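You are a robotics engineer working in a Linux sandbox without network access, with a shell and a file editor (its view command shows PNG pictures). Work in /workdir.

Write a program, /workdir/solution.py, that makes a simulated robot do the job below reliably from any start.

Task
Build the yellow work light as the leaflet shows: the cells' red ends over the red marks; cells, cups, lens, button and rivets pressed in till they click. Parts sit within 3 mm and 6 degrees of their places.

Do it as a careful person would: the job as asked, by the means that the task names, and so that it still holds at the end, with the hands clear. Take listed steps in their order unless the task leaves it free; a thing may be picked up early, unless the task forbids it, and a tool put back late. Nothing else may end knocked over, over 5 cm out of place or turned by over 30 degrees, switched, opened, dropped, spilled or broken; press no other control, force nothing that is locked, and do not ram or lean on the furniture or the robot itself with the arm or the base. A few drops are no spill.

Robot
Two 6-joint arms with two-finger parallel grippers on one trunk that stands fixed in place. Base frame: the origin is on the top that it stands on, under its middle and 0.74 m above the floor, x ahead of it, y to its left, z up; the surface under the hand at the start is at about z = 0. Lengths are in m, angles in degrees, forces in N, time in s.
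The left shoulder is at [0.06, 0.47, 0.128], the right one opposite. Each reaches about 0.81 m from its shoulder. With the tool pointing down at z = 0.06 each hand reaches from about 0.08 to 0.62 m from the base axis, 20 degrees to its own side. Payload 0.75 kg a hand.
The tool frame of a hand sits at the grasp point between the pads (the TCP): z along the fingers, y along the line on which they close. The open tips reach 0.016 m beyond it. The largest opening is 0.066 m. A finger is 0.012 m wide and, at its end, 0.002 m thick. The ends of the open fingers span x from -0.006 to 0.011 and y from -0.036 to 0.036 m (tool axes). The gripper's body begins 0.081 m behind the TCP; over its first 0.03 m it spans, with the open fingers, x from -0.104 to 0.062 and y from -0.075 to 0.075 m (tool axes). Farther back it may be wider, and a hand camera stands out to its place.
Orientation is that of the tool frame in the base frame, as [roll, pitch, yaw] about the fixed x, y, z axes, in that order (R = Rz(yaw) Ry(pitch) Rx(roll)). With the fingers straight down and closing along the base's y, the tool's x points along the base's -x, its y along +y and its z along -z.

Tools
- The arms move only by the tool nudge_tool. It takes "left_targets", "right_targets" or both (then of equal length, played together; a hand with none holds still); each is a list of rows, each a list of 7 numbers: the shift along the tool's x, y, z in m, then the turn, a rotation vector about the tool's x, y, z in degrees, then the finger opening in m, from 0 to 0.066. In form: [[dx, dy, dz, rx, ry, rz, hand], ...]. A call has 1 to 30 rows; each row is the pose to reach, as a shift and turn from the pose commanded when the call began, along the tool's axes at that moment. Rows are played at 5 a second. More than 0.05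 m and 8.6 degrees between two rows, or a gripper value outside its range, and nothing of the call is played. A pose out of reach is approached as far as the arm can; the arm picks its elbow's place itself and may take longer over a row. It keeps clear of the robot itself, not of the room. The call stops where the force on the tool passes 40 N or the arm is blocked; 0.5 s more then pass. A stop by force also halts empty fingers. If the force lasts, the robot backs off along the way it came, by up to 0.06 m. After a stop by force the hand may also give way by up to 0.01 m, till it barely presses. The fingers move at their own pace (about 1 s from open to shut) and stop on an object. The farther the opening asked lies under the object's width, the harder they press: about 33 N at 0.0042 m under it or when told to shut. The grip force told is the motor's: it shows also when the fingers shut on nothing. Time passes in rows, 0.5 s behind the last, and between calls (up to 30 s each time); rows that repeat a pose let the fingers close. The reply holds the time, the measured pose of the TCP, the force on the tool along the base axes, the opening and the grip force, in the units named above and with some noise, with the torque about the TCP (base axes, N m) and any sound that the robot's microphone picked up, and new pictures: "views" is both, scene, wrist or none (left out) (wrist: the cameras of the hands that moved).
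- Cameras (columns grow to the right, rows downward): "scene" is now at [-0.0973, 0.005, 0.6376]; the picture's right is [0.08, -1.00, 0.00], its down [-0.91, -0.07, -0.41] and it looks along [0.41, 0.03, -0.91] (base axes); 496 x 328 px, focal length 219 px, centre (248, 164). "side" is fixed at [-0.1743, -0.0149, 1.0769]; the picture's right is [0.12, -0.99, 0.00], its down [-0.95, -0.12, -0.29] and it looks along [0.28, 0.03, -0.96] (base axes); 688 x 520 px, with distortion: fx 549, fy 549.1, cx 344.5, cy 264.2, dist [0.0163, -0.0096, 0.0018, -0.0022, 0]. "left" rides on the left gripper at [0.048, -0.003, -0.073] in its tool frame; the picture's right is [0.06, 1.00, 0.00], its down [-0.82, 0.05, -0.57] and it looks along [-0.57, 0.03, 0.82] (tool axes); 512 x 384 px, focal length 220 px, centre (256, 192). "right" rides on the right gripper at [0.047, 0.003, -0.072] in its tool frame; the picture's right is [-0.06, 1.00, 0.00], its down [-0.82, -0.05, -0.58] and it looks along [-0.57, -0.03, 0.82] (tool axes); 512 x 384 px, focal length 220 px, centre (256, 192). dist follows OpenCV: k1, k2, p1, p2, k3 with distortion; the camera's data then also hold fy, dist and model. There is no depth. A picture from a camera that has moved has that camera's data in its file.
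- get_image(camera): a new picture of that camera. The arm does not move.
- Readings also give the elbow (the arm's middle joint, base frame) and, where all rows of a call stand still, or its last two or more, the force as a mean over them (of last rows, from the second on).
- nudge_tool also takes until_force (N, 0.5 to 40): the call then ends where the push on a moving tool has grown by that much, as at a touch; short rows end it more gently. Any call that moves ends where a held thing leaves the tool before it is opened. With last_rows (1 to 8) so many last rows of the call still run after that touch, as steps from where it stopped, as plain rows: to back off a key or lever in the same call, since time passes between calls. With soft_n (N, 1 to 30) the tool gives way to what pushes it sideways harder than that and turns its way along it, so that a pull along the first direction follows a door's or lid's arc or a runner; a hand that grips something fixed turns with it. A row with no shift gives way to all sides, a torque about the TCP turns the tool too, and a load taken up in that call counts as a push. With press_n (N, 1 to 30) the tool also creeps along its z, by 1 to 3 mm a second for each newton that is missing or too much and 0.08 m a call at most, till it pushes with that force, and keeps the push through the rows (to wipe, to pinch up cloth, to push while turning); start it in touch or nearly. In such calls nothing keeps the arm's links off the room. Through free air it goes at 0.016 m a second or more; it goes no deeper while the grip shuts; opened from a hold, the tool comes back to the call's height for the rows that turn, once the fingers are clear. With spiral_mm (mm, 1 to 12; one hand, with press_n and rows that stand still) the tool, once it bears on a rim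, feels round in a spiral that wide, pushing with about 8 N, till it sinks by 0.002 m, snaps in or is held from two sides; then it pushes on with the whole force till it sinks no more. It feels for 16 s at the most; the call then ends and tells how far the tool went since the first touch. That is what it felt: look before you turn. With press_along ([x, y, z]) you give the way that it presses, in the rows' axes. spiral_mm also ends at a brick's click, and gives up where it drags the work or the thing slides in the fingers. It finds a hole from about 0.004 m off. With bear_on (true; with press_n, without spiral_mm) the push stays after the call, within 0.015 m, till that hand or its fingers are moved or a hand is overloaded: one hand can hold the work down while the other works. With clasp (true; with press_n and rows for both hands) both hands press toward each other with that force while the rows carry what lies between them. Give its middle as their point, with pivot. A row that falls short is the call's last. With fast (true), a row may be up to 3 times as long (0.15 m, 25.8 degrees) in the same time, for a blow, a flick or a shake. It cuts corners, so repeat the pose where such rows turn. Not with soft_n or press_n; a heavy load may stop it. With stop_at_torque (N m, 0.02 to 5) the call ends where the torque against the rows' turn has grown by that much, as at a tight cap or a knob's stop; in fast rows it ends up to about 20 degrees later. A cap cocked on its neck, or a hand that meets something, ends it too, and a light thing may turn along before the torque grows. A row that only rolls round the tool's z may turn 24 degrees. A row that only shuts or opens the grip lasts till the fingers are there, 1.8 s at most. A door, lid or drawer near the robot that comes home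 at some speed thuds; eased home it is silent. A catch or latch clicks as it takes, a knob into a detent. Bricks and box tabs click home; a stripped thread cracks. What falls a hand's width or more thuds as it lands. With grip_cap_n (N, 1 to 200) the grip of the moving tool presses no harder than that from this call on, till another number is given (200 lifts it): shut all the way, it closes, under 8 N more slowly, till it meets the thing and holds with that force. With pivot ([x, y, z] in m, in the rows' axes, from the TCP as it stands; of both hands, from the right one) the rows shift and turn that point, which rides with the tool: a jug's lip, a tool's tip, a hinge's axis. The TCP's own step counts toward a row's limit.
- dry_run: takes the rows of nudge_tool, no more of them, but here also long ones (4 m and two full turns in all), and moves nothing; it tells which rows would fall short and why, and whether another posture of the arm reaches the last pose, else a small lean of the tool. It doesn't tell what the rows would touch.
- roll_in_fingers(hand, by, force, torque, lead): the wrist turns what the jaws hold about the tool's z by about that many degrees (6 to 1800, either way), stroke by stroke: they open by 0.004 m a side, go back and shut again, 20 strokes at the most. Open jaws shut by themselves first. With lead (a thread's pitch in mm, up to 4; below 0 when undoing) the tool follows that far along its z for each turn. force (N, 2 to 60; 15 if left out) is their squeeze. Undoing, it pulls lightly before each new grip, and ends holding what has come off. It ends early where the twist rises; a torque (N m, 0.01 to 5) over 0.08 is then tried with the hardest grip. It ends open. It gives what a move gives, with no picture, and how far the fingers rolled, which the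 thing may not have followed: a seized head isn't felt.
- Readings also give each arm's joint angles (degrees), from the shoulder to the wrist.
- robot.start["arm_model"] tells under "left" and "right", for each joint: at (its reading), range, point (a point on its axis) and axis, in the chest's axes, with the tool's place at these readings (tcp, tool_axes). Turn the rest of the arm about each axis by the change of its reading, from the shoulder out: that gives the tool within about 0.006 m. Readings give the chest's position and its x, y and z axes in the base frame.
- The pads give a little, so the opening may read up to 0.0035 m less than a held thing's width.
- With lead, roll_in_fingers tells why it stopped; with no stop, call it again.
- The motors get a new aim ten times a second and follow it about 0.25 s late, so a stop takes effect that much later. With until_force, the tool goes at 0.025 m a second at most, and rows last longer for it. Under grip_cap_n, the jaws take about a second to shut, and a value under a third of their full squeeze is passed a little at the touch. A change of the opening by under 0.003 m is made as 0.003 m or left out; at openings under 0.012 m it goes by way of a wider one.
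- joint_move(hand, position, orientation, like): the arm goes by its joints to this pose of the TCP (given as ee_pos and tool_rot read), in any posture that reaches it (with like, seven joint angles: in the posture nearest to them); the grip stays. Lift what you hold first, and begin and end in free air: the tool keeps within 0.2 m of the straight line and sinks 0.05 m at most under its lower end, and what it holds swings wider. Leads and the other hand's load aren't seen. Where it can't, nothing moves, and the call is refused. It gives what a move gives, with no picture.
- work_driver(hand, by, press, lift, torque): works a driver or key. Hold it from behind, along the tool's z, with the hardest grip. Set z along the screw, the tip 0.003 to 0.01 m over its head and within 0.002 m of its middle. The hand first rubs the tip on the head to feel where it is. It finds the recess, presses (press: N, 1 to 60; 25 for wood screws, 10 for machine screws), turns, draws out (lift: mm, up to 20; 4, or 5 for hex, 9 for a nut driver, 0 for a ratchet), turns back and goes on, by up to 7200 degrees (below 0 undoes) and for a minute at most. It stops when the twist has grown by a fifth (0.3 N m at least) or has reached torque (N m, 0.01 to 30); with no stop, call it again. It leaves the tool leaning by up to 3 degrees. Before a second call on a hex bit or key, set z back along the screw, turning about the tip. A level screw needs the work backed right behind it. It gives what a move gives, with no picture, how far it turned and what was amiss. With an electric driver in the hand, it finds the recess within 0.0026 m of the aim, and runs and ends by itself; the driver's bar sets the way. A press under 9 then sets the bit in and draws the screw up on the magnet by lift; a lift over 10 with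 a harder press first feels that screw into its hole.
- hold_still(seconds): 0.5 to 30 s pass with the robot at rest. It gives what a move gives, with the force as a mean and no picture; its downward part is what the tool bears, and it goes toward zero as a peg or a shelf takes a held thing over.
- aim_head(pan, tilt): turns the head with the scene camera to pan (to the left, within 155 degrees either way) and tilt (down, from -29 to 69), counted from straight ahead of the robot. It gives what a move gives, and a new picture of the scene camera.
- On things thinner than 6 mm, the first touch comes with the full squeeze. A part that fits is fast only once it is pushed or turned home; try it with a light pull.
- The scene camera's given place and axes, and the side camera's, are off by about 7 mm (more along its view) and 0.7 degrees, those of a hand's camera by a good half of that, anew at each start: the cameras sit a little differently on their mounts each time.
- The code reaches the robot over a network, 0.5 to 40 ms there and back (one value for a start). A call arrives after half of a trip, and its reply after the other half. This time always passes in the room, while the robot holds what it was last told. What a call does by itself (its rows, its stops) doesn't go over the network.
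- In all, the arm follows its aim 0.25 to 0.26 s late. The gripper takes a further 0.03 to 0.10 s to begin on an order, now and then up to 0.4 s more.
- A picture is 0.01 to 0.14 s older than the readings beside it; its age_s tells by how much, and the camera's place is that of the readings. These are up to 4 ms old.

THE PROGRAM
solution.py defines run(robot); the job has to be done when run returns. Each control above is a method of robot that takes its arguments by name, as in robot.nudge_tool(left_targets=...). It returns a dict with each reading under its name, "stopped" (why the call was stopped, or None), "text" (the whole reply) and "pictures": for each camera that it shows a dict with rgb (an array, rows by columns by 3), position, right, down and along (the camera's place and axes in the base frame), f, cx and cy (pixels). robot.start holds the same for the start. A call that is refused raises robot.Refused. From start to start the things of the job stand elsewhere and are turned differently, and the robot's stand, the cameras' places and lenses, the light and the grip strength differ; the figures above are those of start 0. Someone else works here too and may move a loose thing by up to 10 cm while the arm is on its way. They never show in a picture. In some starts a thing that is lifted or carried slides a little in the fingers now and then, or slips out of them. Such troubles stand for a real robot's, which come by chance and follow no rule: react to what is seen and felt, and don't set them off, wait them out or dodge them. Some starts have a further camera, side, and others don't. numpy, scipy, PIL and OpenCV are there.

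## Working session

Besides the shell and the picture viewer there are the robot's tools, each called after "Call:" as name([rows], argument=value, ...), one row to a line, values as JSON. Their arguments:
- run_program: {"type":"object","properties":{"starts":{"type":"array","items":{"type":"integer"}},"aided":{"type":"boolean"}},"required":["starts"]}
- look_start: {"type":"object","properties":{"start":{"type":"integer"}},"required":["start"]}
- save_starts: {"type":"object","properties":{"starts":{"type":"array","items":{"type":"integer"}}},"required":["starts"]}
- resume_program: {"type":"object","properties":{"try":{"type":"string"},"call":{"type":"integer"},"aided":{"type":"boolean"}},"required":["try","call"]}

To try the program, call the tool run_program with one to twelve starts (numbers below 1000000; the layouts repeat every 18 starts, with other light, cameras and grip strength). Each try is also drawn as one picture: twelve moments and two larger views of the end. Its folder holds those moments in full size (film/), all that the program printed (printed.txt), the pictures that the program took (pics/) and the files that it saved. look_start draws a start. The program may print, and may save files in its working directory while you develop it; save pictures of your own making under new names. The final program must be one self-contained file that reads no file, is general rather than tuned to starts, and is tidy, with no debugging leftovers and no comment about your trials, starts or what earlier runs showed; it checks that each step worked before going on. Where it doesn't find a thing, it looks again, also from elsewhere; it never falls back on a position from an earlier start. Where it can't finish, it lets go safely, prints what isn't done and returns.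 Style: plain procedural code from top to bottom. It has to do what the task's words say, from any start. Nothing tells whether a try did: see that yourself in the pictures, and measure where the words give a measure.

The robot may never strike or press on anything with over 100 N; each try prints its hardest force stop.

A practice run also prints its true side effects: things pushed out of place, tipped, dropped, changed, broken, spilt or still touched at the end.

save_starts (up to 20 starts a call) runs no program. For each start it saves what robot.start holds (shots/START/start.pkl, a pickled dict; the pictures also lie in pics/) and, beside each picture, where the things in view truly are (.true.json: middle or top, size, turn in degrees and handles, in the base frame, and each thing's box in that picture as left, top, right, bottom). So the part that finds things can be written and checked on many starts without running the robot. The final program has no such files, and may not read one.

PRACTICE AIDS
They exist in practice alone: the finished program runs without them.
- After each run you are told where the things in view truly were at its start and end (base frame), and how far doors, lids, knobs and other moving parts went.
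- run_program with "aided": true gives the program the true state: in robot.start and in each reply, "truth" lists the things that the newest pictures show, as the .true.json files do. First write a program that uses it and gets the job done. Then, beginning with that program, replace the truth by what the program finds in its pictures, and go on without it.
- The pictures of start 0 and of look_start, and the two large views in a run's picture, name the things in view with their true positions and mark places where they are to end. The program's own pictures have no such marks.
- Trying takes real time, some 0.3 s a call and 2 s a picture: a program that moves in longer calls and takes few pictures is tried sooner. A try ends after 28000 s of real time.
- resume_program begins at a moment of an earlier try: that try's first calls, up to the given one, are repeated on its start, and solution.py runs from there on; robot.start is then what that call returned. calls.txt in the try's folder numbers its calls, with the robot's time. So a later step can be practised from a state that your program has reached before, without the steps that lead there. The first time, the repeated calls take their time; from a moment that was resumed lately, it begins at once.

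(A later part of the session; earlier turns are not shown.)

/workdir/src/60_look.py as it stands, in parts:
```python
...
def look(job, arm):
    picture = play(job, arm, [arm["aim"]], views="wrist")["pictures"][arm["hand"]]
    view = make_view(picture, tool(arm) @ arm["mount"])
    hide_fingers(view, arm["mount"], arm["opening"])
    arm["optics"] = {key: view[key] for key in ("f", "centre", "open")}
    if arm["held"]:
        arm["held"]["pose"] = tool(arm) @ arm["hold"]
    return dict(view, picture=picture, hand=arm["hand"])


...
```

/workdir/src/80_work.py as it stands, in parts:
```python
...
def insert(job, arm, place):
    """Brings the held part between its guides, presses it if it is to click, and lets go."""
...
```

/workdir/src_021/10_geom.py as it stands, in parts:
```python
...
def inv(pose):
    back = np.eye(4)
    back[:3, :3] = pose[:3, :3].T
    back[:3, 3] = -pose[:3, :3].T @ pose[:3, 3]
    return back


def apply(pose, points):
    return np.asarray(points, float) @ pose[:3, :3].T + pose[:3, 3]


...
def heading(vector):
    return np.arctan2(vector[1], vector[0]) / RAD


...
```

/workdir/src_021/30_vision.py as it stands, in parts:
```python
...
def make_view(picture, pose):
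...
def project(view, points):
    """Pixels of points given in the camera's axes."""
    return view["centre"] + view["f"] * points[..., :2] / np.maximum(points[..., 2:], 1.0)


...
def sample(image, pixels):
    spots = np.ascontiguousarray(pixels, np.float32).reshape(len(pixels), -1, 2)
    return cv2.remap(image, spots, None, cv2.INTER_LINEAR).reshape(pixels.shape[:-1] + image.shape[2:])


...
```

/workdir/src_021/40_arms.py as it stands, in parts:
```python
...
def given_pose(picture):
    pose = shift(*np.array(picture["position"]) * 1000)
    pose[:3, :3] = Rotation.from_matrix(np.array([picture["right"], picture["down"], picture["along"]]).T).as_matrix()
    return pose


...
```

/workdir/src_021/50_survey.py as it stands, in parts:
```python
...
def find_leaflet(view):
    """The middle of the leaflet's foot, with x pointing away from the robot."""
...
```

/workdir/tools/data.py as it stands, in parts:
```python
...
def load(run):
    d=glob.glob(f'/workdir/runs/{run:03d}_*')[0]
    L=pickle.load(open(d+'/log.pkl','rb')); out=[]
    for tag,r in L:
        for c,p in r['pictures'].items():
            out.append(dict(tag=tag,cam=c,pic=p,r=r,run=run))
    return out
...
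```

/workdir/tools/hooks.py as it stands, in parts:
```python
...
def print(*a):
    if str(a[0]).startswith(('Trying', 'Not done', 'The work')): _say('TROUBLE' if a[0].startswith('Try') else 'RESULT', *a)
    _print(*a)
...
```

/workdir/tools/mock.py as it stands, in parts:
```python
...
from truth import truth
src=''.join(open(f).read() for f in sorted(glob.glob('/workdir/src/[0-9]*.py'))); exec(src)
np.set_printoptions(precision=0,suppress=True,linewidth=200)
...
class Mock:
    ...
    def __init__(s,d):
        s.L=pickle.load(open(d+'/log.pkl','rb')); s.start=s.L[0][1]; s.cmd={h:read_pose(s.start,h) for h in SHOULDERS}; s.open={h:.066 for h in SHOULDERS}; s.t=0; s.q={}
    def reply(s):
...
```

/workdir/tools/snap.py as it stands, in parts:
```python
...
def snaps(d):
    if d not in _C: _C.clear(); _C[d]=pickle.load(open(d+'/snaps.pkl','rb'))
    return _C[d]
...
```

Call:
run_program(starts=[73,74,75,76,77,78,79,80,81,82,83,84], aided=true)

```text
start 73: the program ran to its end; ended at 422 s after 190 calls; force stops 0; side effects: none; picture: runs/022_start73/film.png
truly, at the start (base frame, m): work light back middle [0.362, -0.215, 0.022], turned -103.0 degrees; switch board middle [0.493, -0.003, 0.012], turned -18.0 degrees; lamp strip middle [0.363, -0.432, 0.006], turned 1.0 degrees; work light front middle [0.48, -0.214, 0.017], turned -91.0 degrees; lithium cell middle [0.312, 0.254, 0.009], turned 157.0 degrees; lithium cell middle [0.551, 0.255, 0.009], turned 30.0 degrees; beam cup middle [0.187, -0.103, 0.008], turned -22.0 degrees; beam cup middle [0.384, -0.052, 0.008], turned -5.0 degrees; beam cup middle [0.22, -0.388, 0.008], turned 120.0 degrees; beam cup middle [0.118, -0.204, 0.008], turned -44.0 degrees; bar lens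 middle [0.493, 0.144, 0.006], turned -94.0 degrees; rubber button middle [0.468, -0.062, 0.009], turned 13.0 degrees; push rivet middle [0.246, 0.22, 0.006], turned -169.0 degrees; push rivet middle [0.257, 0.149, 0.012], turned 16.0 degrees; push rivet middle [0.368, 0.059, 0.006], turned -150.0 degrees; push rivet middle [0.423, 0.247, 0.006], turned -113.0 degrees
truly, at the end (base frame, m): work light back middle [0.169, 0.059, 0.022], turned -90.0 degrees; switch board middle [0.169, -0.014, 0.034], turned -90.0 degrees; lamp strip middle [0.363, -0.518, 0.006], turned 3.0 degrees; work light front middle [0.48, -0.214, 0.017], turned -91.0 degrees; lithium cell middle [0.169, 0.118, 0.013], turned -90.0 degrees; lithium cell middle [0.169, 0.045, 0.013], turned -90.0 degrees; beam cup middle [0.187, -0.103, 0.008], turned -22.0 degrees; beam cup middle [0.384, -0.052, 0.008], turned -5.0 degrees; beam cup middle [0.22, -0.388, 0.008], turned 120.0 degrees; beam cup middle [0.118, -0.204, 0.008], turned -44.0 degrees; bar lens middle [0.493, 0.144, 0.006], turned -94.0 degrees; rubber button middle [0.468, -0.062, 0.009], turned 13.0 degrees; push rivet middle [0.246, 0.22, 0.006], turned -169.0 degrees; push rivet middle [0.257, 0.149, 0.012], turned 16.0 degrees; push rivet middle [0.368, 0.059, 0.006], turned -150.0 degrees; push rivet middle [0.423, 0.247, 0.006], turned -113.0 degrees
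Trying again: the strip has moved
Trying again: the strip cannot be gripped
Trying again: the strip cannot be gripped
Trying again: the strip cannot be gripped
Trying again: the strip cannot be gripped
Trying again: the strip cannot be gripped
Trying again: the strip cannot be gripped
Trying again: the strip cannot be gripped
Trying again: the strip cannot be gripped
Trying again: the strip cannot be gripped
Trying again: the strip cannot be gripped
Trying again: the strip cannot be gripped
Trying again: the strip cannot be gripped
Not done: strip, cup, cup, cup, cup, front, lens, button, rivet, rivet, rivet, rivet
190   422 END cpu 81

start 74: the program ran to its end; ended at 1185 s after 692 calls; force stops 0; side effects: none; picture: runs/022_start74/film.png
truly, at the start (base frame, m): work light back middle [0.316, 0.074, 0.022], turned 87.0 degrees; switch board middle [0.394, 0.318, 0.012], turned -108.0 degrees; lamp strip middle [0.189, -0.087, 0.006], turned -92.0 degrees; work light front middle [0.507, -0.198, 0.017], turned 32.0 degrees; lithium cell middle [0.176, 0.31, 0.009], turned -67.0 degrees; lithium cell middle [0.327, 0.242, 0.009], turned -50.0 degrees; beam cup middle [0.166, 0.043, 0.008], turned -5.0 degrees; beam cup middle [0.243, 0.16, 0.008], turned 149.0 degrees; beam cup middle [0.409, -0.005, 0.008], turned 141.0 degrees; beam cup middle [0.304, -0.132, 0.008], turned 138.0 degrees; bar lens middle [0.472, 0.166, 0.006], turned -82.0 degrees; rubber button middle [0.383, 0.151, 0.009], turned 132.0 degrees; push rivet middle [0.456, 0.31, 0.006], turned 67.0 degrees; push rivet middle [0.387, 0.429, 0.006], turned 43.0 degrees; push rivet middle [0.398, 0.372, 0.006], turned 24.0 degrees; parts stand middle [0.298,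 0.41, 0.011], turned -90.0 degrees
truly, at the end (base frame, m): work light back middle [0.249, 0.037, 0.022], turned -15.0 degrees; switch board middle [0.321, 0.017, 0.034], turned -15.0 degrees; lamp strip middle [0.232, 0.042, 0.025], turned -15.0 degrees; work light front middle [0.249, 0.036, 0.031], turned -15.0 degrees; lithium cell middle [0.192, 0.052, 0.013], turned -15.0 degrees; lithium cell middle [0.262, 0.033, 0.013], turned -15.0 degrees; beam cup middle [0.183, 0.055, 0.036], turned -124.0 degrees; beam cup middle [0.216, 0.046, 0.036], turned 29.0 degrees; beam cup middle [0.281, 0.028, 0.036], turned -174.0 degrees; beam cup middle [0.248, 0.037, 0.036], turned 93.0 degrees; bar lens middle [0.233, 0.041, 0.051], turned 165.0 degrees; rubber button middle [0.321, 0.017, 0.049], turned 161.0 degrees; push rivet middle [0.337, -0.006, 0.046], turned 63.0 degrees; push rivet middle [0.346, 0.03, 0.046], turned 135.0 degrees; push rivet middle [0.151, 0.043, 0.046], turned 118.0 degrees; push rivet middle [0.161, 0.08, 0.046], turned 127.0 degrees
Trying again: the rivet has moved
The work light is built.
660  1185 END cpu 53

start 75: the program ran to its end; ended at 1136 s after 617 calls; force stops 0; side effects: none; picture: runs/022_start75/film.png
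truly, at the start (base frame, m): work light back middle [0.244, 0.138, 0.022], turned 4.0 degrees; switch board middle [0.471, 0.184, 0.012], turned 139.0 degrees; lamp strip middle [0.132, -0.164, 0.006], turned 141.0 degrees; work light front middle [0.372, -0.312, 0.017], turned -95.0 degrees; lithium cell middle [0.36, 0.509, 0.009], turned 9.0 degrees; lithium cell middle [0.293, 0.389, 0.012], turned 163.0 degrees; beam cup middle [0.394, 0.007, 0.008], turned 61.0 degrees; beam cup middle [0.398, 0.099, 0.008], turned 42.0 degrees; beam cup middle [0.282, -0.092, 0.008], turned -140.0 degrees; beam cup middle [0.317, -0.019, 0.008], turned -71.0 degrees; bar lens middle [0.472, -0.084, 0.006], turned -104.0 degrees; rubber button middle [0.255, 0.023, 0.009], turned 75.0 degrees; push rivet middle [0.295, 0.046, 0.006], turned -160.0 degrees; push rivet middle [0.476, 0.233, 0.006], turned 58.0 degrees; push rivet middle [0.486, 0.091, 0.006], turned -10.0 degrees; push rivet middle [0.336, 0.231, 0.006], turned 41.0 degrees
truly, at the end (base frame, m): work light back middle [0.245, 0.137, 0.022], turned 4.0 degrees; lamp strip middle [0.229, 0.136, 0.025], turned 4.0 degrees; work light front middle [0.246, 0.138, 0.031], turned 4.0 degrees; lithium cell middle [0.259, 0.138, 0.013], turned 5.0 degrees; lithium cell middle [0.187, 0.133, 0.013], turned 4.0 degrees; beam cup middle [0.28, 0.14, 0.036], turned 20.0 degrees; beam cup middle [0.212, 0.135, 0.036], turned -74.0 degrees; beam cup middle [0.178, 0.132, 0.036], turned 118.0 degrees; beam cup middle [0.246, 0.137, 0.036], turned -37.0 degrees; bar lens middle [0.229, 0.136, 0.051], turned 4.0 degrees; rubber button middle [0.319, 0.143, 0.049], turned 139.0 degrees; push rivet middle [0.343, 0.126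, 0.046], turned -131.0 degrees; push rivet middle [0.34, 0.164, 0.046], turned -71.0 degrees; push rivet middle [0.151, 0.111, 0.046], turned -175.0 degrees; parts stand middle [0.363, 0.367, 0.011], turned -86.0 degrees; key torch middle [0.284, -0.69, 0.011], turned 71.0 degrees
The work light is built.
617  1136 END cpu 52

start 76: the program ran to its end; ended at 1084 s after 748 calls; force stops 0; side effects: none; picture: runs/022_start76/film.png
truly, at the start (base frame, m): work light back middle [0.272, 0.086, 0.022], turned -89.0 degrees; switch board middle [0.201, 0.191, 0.012], turned 70.0 degrees; lamp strip middle [0.154, -0.246, 0.006], turned -163.0 degrees; work light front middle [0.39, -0.155, 0.017], turned 104.0 degrees; lithium cell middle [0.403, 0.228, 0.009], turned -175.0 degrees; lithium cell middle [0.396, 0.48, 0.009], turned -28.0 degrees; beam cup middle [0.355, 0.146, 0.008], turned -16.0 degrees; beam cup middle [0.301, -0.098, 0.008], turned -68.0 degrees; beam cup middle [0.116, 0.076, 0.008], turned 122.0 degrees; beam cup middle [0.305, -0.348, 0.008], turned -168.0 degrees; bar lens middle [0.409, 0.075, 0.006], turned -89.0 degrees; rubber button middle [0.217, 0.434, 0.009], turned -98.0 degrees; push rivet middle [0.198, 0.237, 0.006], turned 60.0 degrees; push rivet middle [0.428, 0.429, 0.006], turned -29.0 degrees; push rivet middle [0.2, 0.077, 0.006], turned -121.0 degrees; push rivet middle [0.102, 0.274, 0.006], turned -154.0 degrees
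truly, at the end (base frame, m): work light back middle [0.247, -0.025, 0.022], turned -165.0 degrees; switch board middle [0.176, -0.044, 0.034], turned 15.0 degrees; lamp strip middle [0.264, -0.02, 0.025], turned -165.0 degrees; work light front middle [0.247, -0.025, 0.031], turned -165.0 degrees; lithium cell middle [0.234, -0.029, 0.013], turned -165.0 degrees; lithium cell middle [0.304, -0.01, 0.013], turned -165.0 degrees; beam cup middle [0.248, -0.025, 0.036], turned 35.0 degrees; beam cup middle [0.215, -0.033, 0.036], turned 52.0 degrees; beam cup middle [0.281, -0.016, 0.036], turned 63.0 degrees; beam cup middle [0.313, -0.007, 0.036], turned 177.0 degrees; bar lens middle [0.264, -0.021, 0.051], turned 15.0 degrees; rubber button middle [0.176, -0.044, 0.049], turned 113.0 degrees; push rivet middle [0.345, -0.019, 0.046], turned 55.0 degrees; push rivet middle [0.15, -0.031, 0.046], turned 74.0 degrees; push rivet middle [0.159, -0.068, 0.046], turned 72.0 degrees; push rivet middle [0.335, 0.018, 0.046], turned 61.0 degrees
The work light is built.
620  1084 END cpu 50

start 77: the program ran to its end; ended at 1198 s after 717 calls; force stops 0; side effects: none; picture: runs/022_start77/film.png
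truly, at the start (base frame, m): work light back middle [0.293, 0.061, 0.022], turned -94.0 degrees; switch board middle [0.197, 0.463, 0.012], turned -99.0 degrees; lamp strip middle [0.147, 0.064, 0.006], turned -96.0 degrees; work light front middle [0.389, -0.186, 0.017], turned -103.0 degrees; lithium cell middle [0.208, 0.153, 0.009], turned -89.0 degrees; lithium cell middle [0.377, 0.212, 0.009], turned -35.0 degrees; beam cup middle [0.182, -0.161, 0.008], turned -24.0 degrees; beam cup middle [0.518, -0.264, 0.008], turned -129.0 degrees; beam cup middle [0.208, -0.295, 0.008], turned 109.0 degrees; beam cup middle [0.283, -0.097, 0.008], turned -121.0 degrees; bar lens middle [0.4, 0.021, 0.006], turned 54.0 degrees; rubber button middle [0.474, 0.35, 0.009], turned 174.0 degrees; push rivet middle [0.085, 0.093, 0.006], turned 127.0 degrees; push rivet middle [0.423, 0.142, 0.006], turned -15.0 degrees; push rivet middle [0.441, 0.21, 0.006], turned -60.0 degrees; push rivet middle [0.121, 0.277, 0.006], turned -104.0 degrees
truly, at the end (base frame, m): work light back middle [0.225, -0.025, 0.022], turned -149.0 degrees; switch board middle [0.162, -0.063, 0.034], turned 31.0 degrees; lamp strip middle [0.241, -0.016, 0.025], turned -150.0 degrees; work light front middle [0.225, -0.025, 0.031], turned -149.0 degrees; lithium cell middle [0.276, 0.005, 0.013], turned -149.0 degrees; lithium cell middle [0.213, -0.032, 0.013], turned -149.0 degrees; beam cup middle [0.255, -0.007, 0.036], turned -54.0 degrees; beam cup middle [0.196, -0.041, 0.036], turned 173.0 degrees; beam cup middle [0.285, 0.01, 0.036], turned 95.0 degrees; beam cup middle [0.226, -0.024, 0.036], turned -135.0 degrees; bar lens middle [0.24, -0.016, 0.051], turned -149.0 degrees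; rubber button middle [0.162, -0.063, 0.049], turned 40.0 degrees; push rivet middle [0.318, 0.008, 0.046], turned -45.0 degrees; push rivet middle [0.152, -0.09, 0.046], turned 75.0 degrees; push rivet middle [0.133, -0.057, 0.046], turned 60.0 degrees; push rivet middle [0.298, 0.041, 0.046], turned 61.0 degrees
Trying again: stopped in row 9 (right hand): the held thing left the tool; the commanded pose is now the measured one
The work light is built.
670  1198 END cpu 51

start 78: the program ran to its end; ended at 1083 s after 607 calls; force stops 0; side effects: none; picture: runs/022_start78/film.png
truly, at the start (base frame, m): work light back middle [0.309, 0.009, 0.022], turned -50.0 degrees; switch board middle [0.474, 0.373, 0.012], turned 173.0 degrees; lamp strip middle [0.288, -0.254, 0.006], turned 149.0 degrees; work light front middle [0.485, -0.17, 0.017], turned 94.0 degrees; lithium cell middle [0.248, 0.436, 0.009], turned 168.0 degrees; lithium cell middle [0.136, 0.139, 0.009], turned 26.0 degrees; beam cup middle [0.392, -0.163, 0.008], turned -89.0 degrees; beam cup middle [0.134, -0.027, 0.008], turned 122.0 degrees; beam cup middle [0.401, -0.242, 0.008], turned -171.0 degrees; beam cup middle [0.448, -0.348, 0.008], turned 142.0 degrees; bar lens middle [0.473, 0.036, 0.006], turned 69.0 degrees; rubber button middle [0.289, 0.516, 0.009], turned 12.0 degrees; push rivet middle [0.448, 0.261, 0.006], turned 45.0 degrees; push rivet middle [0.49, 0.26, 0.006], turned 21.0 degrees; push rivet middle [0.459, 0.188, 0.006], turned 98.0 degrees; push rivet middle [0.329, 0.32, 0.012], turned 121.0 degrees
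truly, at the end (base frame, m): work light back middle [0.237, 0.037, 0.022], turned 166.0 degrees; switch board middle [0.166, 0.055, 0.034], turned -14.0 degrees; lamp strip middle [0.254, 0.033, 0.025], turned 166.0 degrees; work light front middle [0.238, 0.038, 0.031], turned 166.0 degrees; lithium cell middle [0.295, 0.023, 0.013], turned 166.0 degrees; lithium cell middle [0.224, 0.041, 0.013], turned 166.0 degrees; beam cup middle [0.238, 0.037, 0.036], turned 1.0 degrees; beam cup middle [0.271, 0.029, 0.036], turned 168.0 degrees; beam cup middle [0.304, 0.02, 0.036], turned 144.0 degrees; beam cup middle [0.205, 0.045, 0.036], turned -67.0 degrees; bar lens middle [0.254, 0.034, 0.051], turned -14.0 degrees; rubber button middle [0.166, 0.055, 0.049], turned 162.0 degrees; push rivet middle [0.326, -0.004, 0.046], turned -5.0 degrees; push rivet middle [0.149, 0.079, 0.046], turned 108.0 degrees; push rivet middle [0.14, 0.042, 0.046], turned 128.0 degrees; push rivet middle [0.335, 0.033, 0.046], turned 28.0 degrees
The work light is built.
591  1083 END cpu 47

start 79: the program ran to its end; ended at 1241 s after 859 calls; force stops 1, the hardest at 40 N; side effects: none; picture: runs/022_start79/film.png
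truly, at the start (base frame, m): work light back middle [0.271, 0.1, 0.022], turned -79.0 degrees; switch board middle [0.214, 0.513, 0.012], turned -101.0 degrees; lamp strip middle [0.193, -0.239, 0.006], turned 79.0 degrees; work light front middle [0.337, -0.293, 0.017], turned -95.0 degrees; lithium cell middle [0.363, 0.368, 0.009], turned -86.0 degrees; lithium cell middle [0.123, 0.084, 0.009], turned 57.0 degrees; beam cup middle [0.143, -0.076, 0.008], turned 143.0 degrees; beam cup middle [0.18, 0.048, 0.008], turned 86.0 degrees; beam cup middle [0.193, 0.098, 0.008], turned 91.0 degrees; beam cup middle [0.241, -0.046, 0.008], turned -95.0 degrees; bar lens middle [0.434, 0.161, 0.006], turned 76.0 degrees; rubber button middle [0.052, 0.285, 0.009], turned -69.0 degrees; push rivet middle [0.317, 0.242, 0.006], turned 23.0 degrees; push rivet middle [0.218, 0.397, 0.012], turned -3.0 degrees; push rivet middle [0.123, 0.023, 0.006], turned 157.0 degrees; push rivet middle [0.413, 0.265, 0.006], turned 64.0 degrees
truly, at the end (base frame, m): work light back middle [0.274, 0.1, 0.022], turned -78.0 degrees; switch board middle [0.29, 0.027, 0.034], turned -78.0 degrees; lamp strip middle [0.27, 0.117, 0.025], turned -78.0 degrees; work light front middle [0.274, 0.1, 0.031], turned -78.0 degrees; lithium cell middle [0.262, 0.158, 0.013], turned -78.0 degrees; lithium cell middle [0.277, 0.086, 0.013], turned -78.0 degrees; beam cup middle [0.259, 0.166, 0.036], turned -41.0 degrees; beam cup middle [0.274, 0.1, 0.036], turned 112.0 degrees; beam cup middle [0.266, 0.133, 0.036], turned -123.0 degrees; beam cup middle [0.281, 0.067, 0.036], turned -99.0 degrees; bar lens middle [0.27, 0.117, 0.051], turned -78.0 degrees; rubber button middle [0.29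, 0.027, 0.049], turned -59.0 degrees; push rivet middle [0.272, 0.198, 0.046], turned 101.0 degrees; push rivet middle [0.235, 0.19, 0.046], turned 120.0 degrees; push rivet middle [0.312, 0.01, 0.046], turned 59.0 degrees; push rivet middle [0.275, 0.002, 0.046], turned -176.0 degrees
Trying again: the cell has moved
Trying again: the arm does not come onto its pose
The work light is built.
707  1241 END cpu 60

start 80: the program ran to its end; ended at 1160 s after 766 calls; force stops 0; side effects: none; picture: runs/022_start80/film.png
truly, at the start (base frame, m): work light back middle [0.336, -0.081, 0.022], turned -104.0 degrees; switch board middle [0.436, -0.147, 0.012], turned -9.0 degrees; lamp strip middle [0.318, -0.482, 0.006], turned -7.0 degrees; work light front middle [0.494, -0.32, 0.017], turned -85.0 degrees; lithium cell middle [0.425, 0.046, 0.009], turned 74.0 degrees; lithium cell middle [0.41, 0.189, 0.009], turned -106.0 degrees; beam cup middle [0.485, 0.003, 0.008], turned -22.0 degrees; beam cup middle [0.119, -0.19, 0.008], turned -67.0 degrees; beam cup middle [0.291, -0.312, 0.008], turned 47.0 degrees; beam cup middle [0.215, -0.203, 0.008], turned -113.0 degrees; bar lens middle [0.506, -0.123, 0.006], turned 95.0 degrees; rubber button middle [0.221, 0.365, 0.009], turned 136.0 degrees; push rivet middle [0.178, 0.252, 0.006], turned 168.0 degrees; push rivet middle [0.246, -0.123, 0.006], turned 135.0 degrees; push rivet middle [0.212, -0.011, 0.006], turned 151.0 degrees; push rivet middle [0.136, 0.229, 0.006], turned 52.0 degrees
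truly, at the end (base frame, m): work light back middle [0.25, -0.04, 0.022], turned 14.0 degrees; switch board middle [0.322, -0.023, 0.034], turned 13.0 degrees; lamp strip middle [0.233, -0.044, 0.025], turned 13.0 degrees; work light front middle [0.25, -0.04, 0.031], turned 13.0 degrees; lithium cell middle [0.264, -0.037, 0.013], turned 14.0 degrees; lithium cell middle [0.193, -0.054, 0.014], turned 14.0 degrees; beam cup middle [0.283, -0.032, 0.036], turned -41.0 degrees; beam cup middle [0.217, -0.048, 0.036], turned 37.0 degrees; beam cup middle [0.184, -0.056, 0.036], turned -149.0 degrees; beam cup middle [0.25, -0.04, 0.036], turned -129.0 degrees; bar lens middle [0.233, -0.044, 0.051], turned -167.0 degrees; rubber button middle [0.322, -0.023, 0.049], turned 179.0 degrees; push rivet middle [0.152, -0.044, 0.046], turned -132.0 degrees; push rivet middle [0.339, 0.001, 0.046], turned 148.0 degrees; push rivet middle [0.161, -0.081, 0.046], turned -142.0 degrees; push rivet middle [0.348, -0.036, 0.046], turned 38.0 degrees
The work light is built.
641  1160 END cpu 53

start 81: the program ran to its end; ended at 1224 s after 663 calls; force stops 0; side effects: none; picture: runs/022_start81/film.png
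truly, at the start (base frame, m): work light back middle [0.186, -0.089, 0.022], turned -84.0 degrees; switch board middle [0.022, 0.125, 0.012], turned 158.0 degrees; lamp strip middle [0.121, -0.301, 0.006], turned -152.0 degrees; work light front middle [0.316, -0.476, 0.017], turned 143.0 degrees; lithium cell middle [0.352, 0.326, 0.009], turned 54.0 degrees; lithium cell middle [0.06, 0.221, 0.009], turned 139.0 degrees; beam cup middle [0.335, -0.043, 0.008], turned -149.0 degrees; beam cup middle [0.295, -0.16, 0.008], turned -145.0 degrees; beam cup middle [0.064, -0.188, 0.008], turned 73.0 degrees; beam cup middle [0.491, -0.34, 0.008], turned -77.0 degrees; bar lens middle [0.39, 0.084, 0.006], turned -81.0 degrees; rubber button middle [0.283, -0.085, 0.009], turned 138.0 degrees; push rivet middle [0.252, 0.017, 0.006], turned 47.0 degrees; push rivet middle [0.352, -0.128, 0.006], turned 130.0 degrees; push rivet middle [0.101, -0.034, 0.006], turned 10.0 degrees; push rivet middle [0.281, 0.058, 0.006], turned 21.0 degrees
truly, at the end (base frame, m): work light back middle [0.187, -0.091, 0.022], turned -83.0 degrees; switch board middle [0.196, -0.164, 0.034], turned 96.0 degrees; lamp strip middle [0.185, -0.073, 0.025], turned -83.0 degrees; work light front middle [0.188, -0.091, 0.031], turned -83.0 degrees; lithium cell middle [0.189, -0.105, 0.013], turned -83.0 degrees; lithium cell middle [0.181, -0.032, 0.013], turned -83.0 degrees; beam cup middle [0.191, -0.124, 0.036], turned 84.0 degrees; beam cup middle [0.183, -0.057, 0.036], turned -107.0 degrees; beam cup middle [0.179, -0.023, 0.036], turned 81.0 degrees; beam cup middle [0.187, -0.09, 0.036], turned 6.0 degrees; bar lens middle [0.186, -0.074, 0.051], turned -84.0 degrees; rubber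 button middle [0.196, -0.164, 0.049], turned -5.0 degrees; push rivet middle [0.217, -0.184, 0.046], turned 40.0 degrees; push rivet middle [0.179, -0.188, 0.046], turned -70.0 degrees; push rivet middle [0.158, 0.002, 0.046], turned 96.0 degrees; push rivet middle [0.195, 0.007, 0.046], turned 9.0 degrees
Trying again: the arm does not come onto its pose
Trying again: no clear way
Trying again: no clear way
The work light is built.
662  1224 END cpu 59

start 82: the program ran to its end; ended at 1117 s after 646 calls; force stops 0; side effects: none; picture: runs/022_start82/film.png
truly, at the start (base frame, m): work light back middle [0.335, -0.045, 0.022], turned -93.0 degrees; switch board middle [0.464, 0.26, 0.012], turned -71.0 degrees; lamp strip middle [0.268, -0.268, 0.006], turned -167.0 degrees; work light front middle [0.442, -0.385, 0.017], turned 80.0 degrees; lithium cell middle [0.154, 0.342, 0.009], turned 174.0 degrees; lithium cell middle [0.199, -0.001, 0.009], turned -108.0 degrees; beam cup middle [0.265, -0.13, 0.008], turned -53.0 degrees; beam cup middle [0.402, -0.175, 0.008], turned 106.0 degrees; beam cup middle [0.562, -0.34, 0.008], turned -62.0 degrees; beam cup middle [0.312, -0.394, 0.008], turned -140.0 degrees; bar lens middle [0.407, 0.089, 0.006], turned 85.0 degrees; rubber button middle [0.373, 0.191, 0.009], turned -77.0 degrees; push rivet middle [0.157, 0.062, 0.006], turned -137.0 degrees; push rivet middle [0.178, 0.16, 0.006], turned 166.0 degrees; push rivet middle [0.302, -0.189, 0.006], turned -135.0 degrees; push rivet middle [0.188, -0.173, 0.006], turned 143.0 degrees
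truly, at the end (base frame, m): work light back middle [0.238, -0.035, 0.022], turned 15.0 degrees; switch board middle [0.309, -0.016, 0.034], turned 14.0 degrees; lamp strip middle [0.221, -0.039, 0.025], turned 15.0 degrees; work light front middle [0.238, -0.034, 0.031], turned 14.0 degrees; lithium cell middle [0.251, -0.031, 0.013], turned 15.0 degrees; lithium cell middle [0.18, -0.05, 0.013], turned 15.0 degrees; beam cup middle [0.205, -0.043, 0.036], turned 69.0 degrees; beam cup middle [0.238, -0.034, 0.036], turned 58.0 degrees; beam cup middle [0.271, -0.026, 0.036], turned -45.0 degrees; beam cup middle [0.172, -0.051, 0.036], turned 40.0 degrees; bar lens middle [0.221, -0.039, 0.051], turned 14.0 degrees; rubber button middle [0.309, -0.016, 0.049], turned -17.0 degrees; push rivet middle [0.326, 0.008, 0.046], turned 164.0 degrees; push rivet middle [0.14, -0.04, 0.046], turned -120.0 degrees; push rivet middle [0.335, -0.029, 0.046], turned -30.0 degrees; push rivet middle [0.149, -0.077, 0.046], turned -116.0 degrees
Trying again: the cup has moved
The work light is built.
630  1117 END cpu 47

start 83: the program ran to its end; ended at 1128 s after 669 calls; force stops 0; side effects: none; picture: runs/022_start83/film.png
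truly, at the start (base frame, m): work light back middle [0.338, -0.051, 0.022], turned -85.0 degrees; switch board middle [0.461, 0.311, 0.012], turned 123.0 degrees; lamp strip middle [0.186, -0.275, 0.006], turned 172.0 degrees; work light front middle [0.289, -0.452, 0.017], turned -143.0 degrees; lithium cell middle [0.401, 0.082, 0.009], turned 92.0 degrees; lithium cell middle [0.094, 0.266, 0.009], turned 34.0 degrees; beam cup middle [0.232, -0.004, 0.008], turned 4.0 degrees; beam cup middle [0.177, -0.031, 0.008], turned -150.0 degrees; beam cup middle [0.53, -0.405, 0.008], turned 71.0 degrees; beam cup middle [0.248, -0.151, 0.008], turned -26.0 degrees; bar lens middle [0.472, 0.067, 0.006], turned -87.0 degrees; rubber button middle [0.272, -0.036, 0.009], turned -96.0 degrees; push rivet middle [0.467, -0.093, 0.006], turned 72.0 degrees; push rivet middle [0.126, 0.033, 0.006], turned -105.0 degrees; push rivet middle [0.21, 0.102, 0.006], turned 142.0 degrees; push rivet middle [0.477, 0.2, 0.006], turned 55.0 degrees
truly, at the end (base frame, m): work light back middle [0.232, 0.038, 0.022], turned -15.0 degrees; switch board middle [0.304, 0.019, 0.034], turned 166.0 degrees; lamp strip middle [0.215, 0.042, 0.025], turned -14.0 degrees; work light front middle [0.231, 0.038, 0.031], turned -15.0 degrees; lithium cell middle [0.246, 0.034, 0.014], turned -14.0 degrees; lithium cell middle [0.175, 0.052, 0.013], turned -15.0 degrees; beam cup middle [0.166, 0.054, 0.036], turned 94.0 degrees; beam cup middle [0.232, 0.037, 0.036], turned -119.0 degrees; beam cup middle [0.265, 0.029, 0.036], turned 72.0 degrees; beam cup middle [0.199, 0.046, 0.036], turned 64.0 degrees; bar lens middle [0.215, 0.042, 0.051], turned 165.0 degrees; rubber button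 middle [0.304, 0.019, 0.049], turned -34.0 degrees; push rivet middle [0.33, 0.032, 0.046], turned -36.0 degrees; push rivet middle [0.134, 0.043, 0.046], turned 148.0 degrees; push rivet middle [0.144, 0.08, 0.046], turned 118.0 degrees; push rivet middle [0.32, -0.005, 0.046], turned 46.0 degrees
The work light is built.
633  1128 END cpu 55

start 84: the program ran to its end; ended at 1218 s after 681 calls; force stops 0; side effects: none; picture: runs/022_start84/film.png
truly, at the start (base frame, m): work light back middle [0.353, 0.195, 0.022], turned -97.0 degrees; switch board middle [0.423, 0.002, 0.012], turned -27.0 degrees; lamp strip middle [0.335, -0.019, 0.006], turned 86.0 degrees; work light front middle [0.43, -0.2, 0.017], turned -171.0 degrees; lithium cell middle [0.229, 0.545, 0.009], turned 157.0 degrees; lithium cell middle [0.475, 0.285, 0.009], turned 57.0 degrees; beam cup middle [0.176, 0.039, 0.008], turned -48.0 degrees; beam cup middle [0.449, 0.198, 0.008], turned 109.0 degrees; beam cup middle [0.485, -0.035, 0.008], turned 90.0 degrees; beam cup middle [0.257, -0.26, 0.008], turned -178.0 degrees; bar lens middle [0.272, 0.209, 0.006], turned 95.0 degrees; rubber button middle [0.368, 0.495, 0.009], turned 47.0 degrees; push rivet middle [0.424, 0.36, 0.006], turned -151.0 degrees; push rivet middle [0.504, 0.162, 0.006], turned 66.0 degrees; push rivet middle [0.24, 0.064, 0.006], turned 141.0 degrees; push rivet middle [0.465, 0.069, 0.006], turned 106.0 degrees
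truly, at the end (base frame, m): work light back middle [0.243, -0.034, 0.022], turned 13.0 degrees; switch board middle [0.315, -0.017, 0.034], turned 14.0 degrees; lamp strip middle [0.226, -0.037, 0.025], turned 13.0 degrees; work light front middle [0.243, -0.034, 0.031], turned 13.0 degrees; lithium cell middle [0.185, -0.047, 0.013], turned 13.0 degrees; lithium cell middle [0.256, -0.03, 0.013], turned 13.0 degrees; beam cup middle [0.209, -0.041, 0.036], turned -113.0 degrees; beam cup middle [0.242, -0.033, 0.036], turned 124.0 degrees; beam cup middle [0.276, -0.025, 0.036], turned 74.0 degrees; beam cup middle [0.176, -0.049, 0.036], turned -29.0 degrees; bar lens middle [0.226, -0.038, 0.051], turned 13.0 degrees; rubber button middle [0.315, -0.017, 0.049], turned 60.0 degrees; push rivet middle [0.153, -0.074, 0.046], turned -121.0 degrees; push rivet middle [0.145, -0.037, 0.046], turned -150.0 degrees; push rivet middle [0.332, 0.007, 0.046], turned -17.0 degrees; key torch middle [0.284, -0.59, 0.011], turned 71.0 degrees
The work light is built.
661  1218 END cpu 89
```

```bash
cd /workdir; ls runs/022_start73 runs/022_start73/pics | head -60 | tr '\n' ' '; python3 - <<'E'
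import glob,json
seen={}
for f in glob.glob('/workdir/shots/*/pics/*.true.json')+glob.glob('/workdir/runs/0*/pics/*.true.json'):
    try: T=json.load(open(f))['things']
    except Exception: continue
    for t in T:
        if not any(k in t['name'] for k in ('light','cell','cup','lens','button','rivet','switch','strip','stand','leaflet')):
            seen.setdefault(t['name'],set()).add((tuple(t['centre']),tuple(t.get('size',()))))
for k,v in seen.items(): print(k,sorted(v,key=lambda a:-a[0][1])[:8])
import pickle
for d in sorted(glob.glob('/workdir/runs/02[12]_*')):
    S=pickle.load(open(d+'/snaps.pkl','rb')); o=set()
    for c,h,st,pic,tr in S:
        T=(tr['things'] if isinstance(tr,dict) else tr) or []
        for t in T:
            if not any(k in t['name'] for k in ('light','cell','cup','lens','button','rivet','switch','strip','stand','leaflet')): o.add((t['name'],tuple(t['centre']),tuple(t['size'])))
    print(d[-7:],sorted(o,key=lambda a:-a[1][1])[:2])
E
```

```text
runs/022_start73: calls.txt ck_069.pkl ck_096.pkl ck_122.pkl ck_149.pkl ck_157.pkl ck_163.pkl ck_167.pkl ck_169.pkl ck_171.pkl ck_173.pkl ck_175.pkl ck_177.pkl ck_179.pkl ck_181.pkl ck_183.pkl ck_185.pkl ck_187.pkl film film.png pics printed.txt snaps.pkl solution.py trace.txt  runs/022_start73/pics: 000_left.json 000_left.png 000_right.json 000_right.png 000_scene.json 000_scene.png 000_side.json 000_side.png 008_scene.json 008_scene.png 011_right.json 011_right.png 012_right.json 012_right.png 016_right.json 016_right.png 019_right.json 019_right.png 022_right.json 022_right.png 024_right.json 024_right.png 027_right.json 027_right.png 030_right.json 030_right.png 033_scene.json 033_scene.png 036_right.json 036_right.png 038_right.json 038_right.png start59 []
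start60 []
start61 []
start62 []
start63 []
start64 []
start65 [('key torch', (0.284, -0.79, 0.011), (0.026, 0.037, 0.063))]
start68 [('key torch', (0.235, -0.74, 0.011), (0.026, 0.037, 0.063)), ('key torch', (0.335, -0.74, 0.011), (0.026, 0.037, 0.063))]
start70 []
start87 [('key torch', (0.184, -0.74, 0.011), (0.026, 0.037, 0.063))]
start89 []
start90 []
start73 []
start74 [('key torch', (0.285, -0.59, 0.011), (0.026, 0.037, 0.063))]
start75 [('key torch', (0.284, -0.69, 0.011), (0.026, 0.037, 0.063))]
start76 [('key torch', (0.334, -0.64, 0.011), (0.026, 0.037, 0.063))]
start77 []
start78 []
start79 []
start80 []
start81 []
start82 []
start83 []
start84 [('key torch', (0.384, -0.59, 0.011), (0.026, 0.037, 0.063)), ('key torch', (0.284, -0.59, 0.011), (0.026, 0.037, 0.063))]
```

View /workdir/runs/022_start73/film.png

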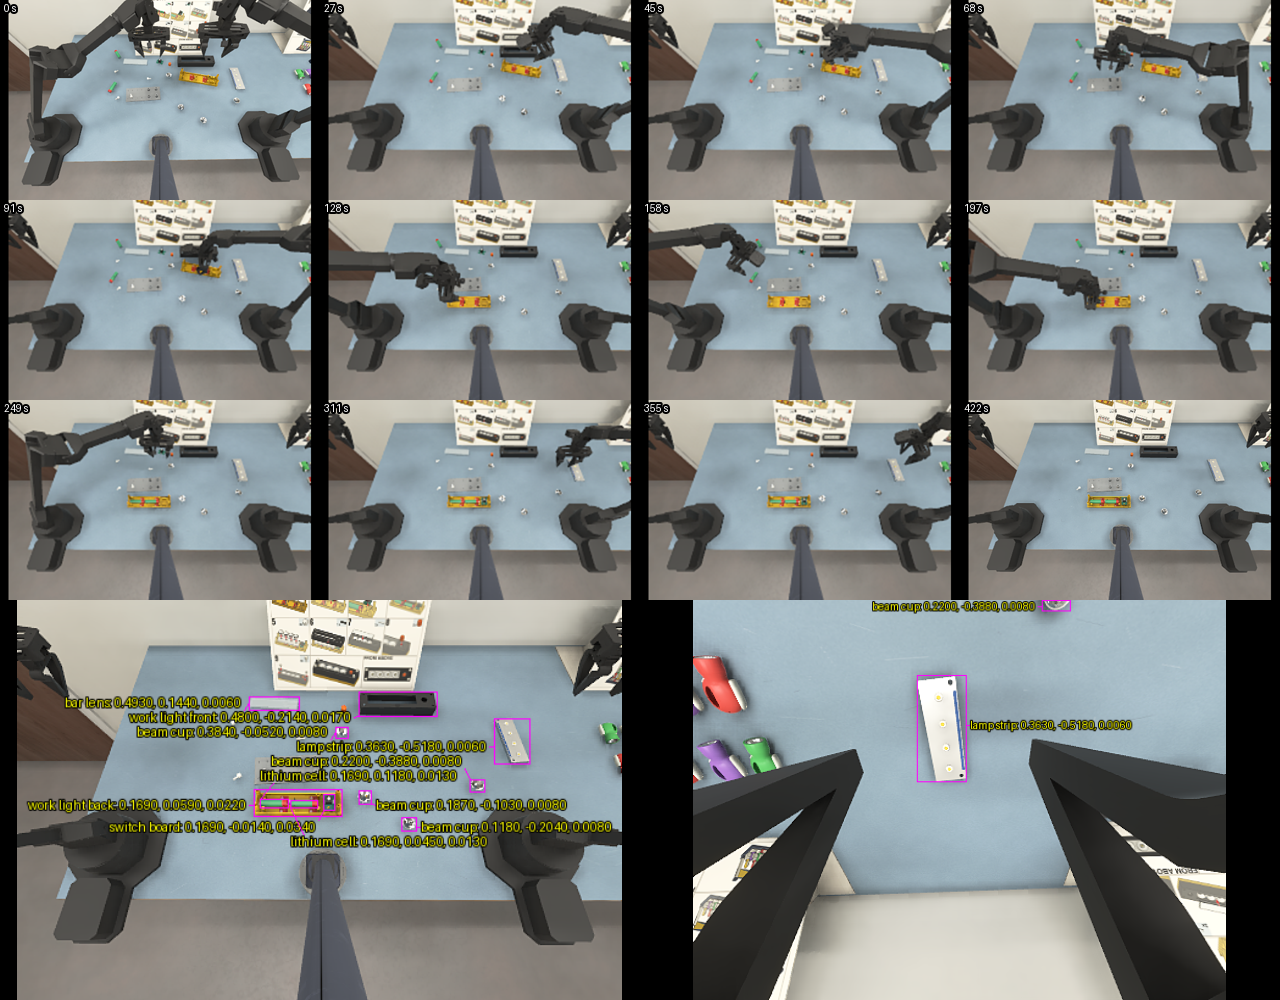

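```bash
cd /workdir; ls runs/022_start73/film; python3 - <<'E'
import cv2,glob,sys,numpy as np
sys.path.insert(0,'tools')
ims=[]
for L in range(18):
    d=glob.glob(f'runs/01[01]_start{L+18}')[0]
    F=sorted(glob.glob(d+'/pics/*scene.png'))
    im=cv2.imread(F[3]) if len(F)>3 else cv2.imread(F[-1])
    im=cv2.resize(im[20:260,260:],None,fx=1.1,fy=1.1); cv2.putText(im,str(L),(4,20),0,.7,(0,0,255),2); ims.append(im)
cv2.imwrite('v/a.png',np.vstack([np.hstack(ims[i:i+6]) for i in (0,6,12)]))
E
```

```text
00_0s.png
01_27s.png
02_45s.png
03_68s.png
04_91s.png
05_128s.png
06_158s.png
07_197s.png
08_249s.png
09_311s.png
10_355s.png
11_422s.png
```

View /workdir/v/a.png

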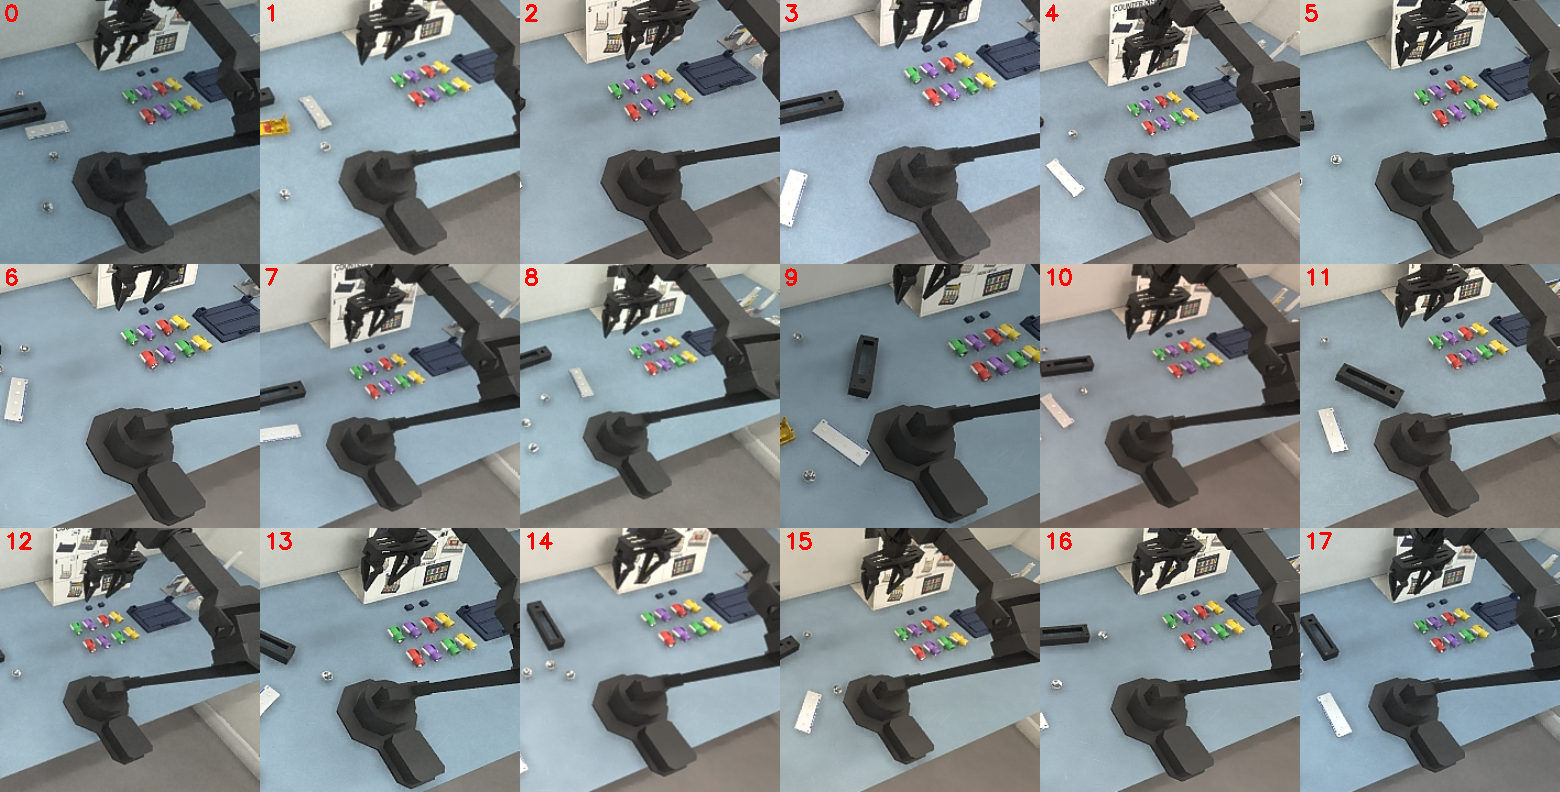

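```bash
cd /workdir; cat > /tmp/top.py <<'E'
import sys,glob,pickle
src=''.join(open(f).read() for f in sorted(glob.glob('/workdir/src/[0-9]*.py'))); exec(src)
ims=[]
for L in (2,12,1,9,15,7):
    d=glob.glob(f'/workdir/runs/01[01]_start{L+18}')[0]; Lg=pickle.load(open(d+'/log.pkl','rb'))
    pics=[r[1]['pictures']['scene'] for r in Lg if r[1].get('pictures') and 'scene' in r[1]['pictures']]
    lf=find_leaflet(make_view(pics[1],given_pose(pics[1]))); print(L,lf[:2,3],heading(lf[:,0]))
    p=pics[3] if len(pics)>3 else pics[-1]; v=make_view(p,given_pose(p))
    G=np.stack(np.meshgrid(np.arange(700,100,-2.),np.arange(0,-1000,-2.),[0.],indexing='ij'),-1)[:,:,0]
    im=np.uint8(sample(np.float32(p['rgb']),project(v,apply(inv(v['pose']),G))))[:,:,::-1].copy()
    for y in range(0,1000,100): cv2.line(im,(y//2,0),(y//2,300),(0,0,255),1)
    for x in range(0,600,100): cv2.line(im,(0,x//2),(500,x//2),(0,0,255),1)
    cv2.putText(im,f'{L} leaf {lf[0,3]:.0f} {lf[1,3]:.0f}',(4,290),0,.6,(255,255,255),2); ims.append(im)
cv2.imwrite('/workdir/v/a.png',np.vstack([np.hstack(ims[:3]),np.hstack(ims[3:])]))
E
python3 /tmp/top.py
```

```text
2 [535.94282084 172.1613723 ] -1.5
12 [562.27577442  91.14503574] -1.5
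1 [525.81953932 -72.91374106] 1.5
9 [471.1296061 -18.227446 ] 0.0
15 [440.75309819 -40.50842072] -1.5
7 [473.15983476  99.24435971] 0.0
```

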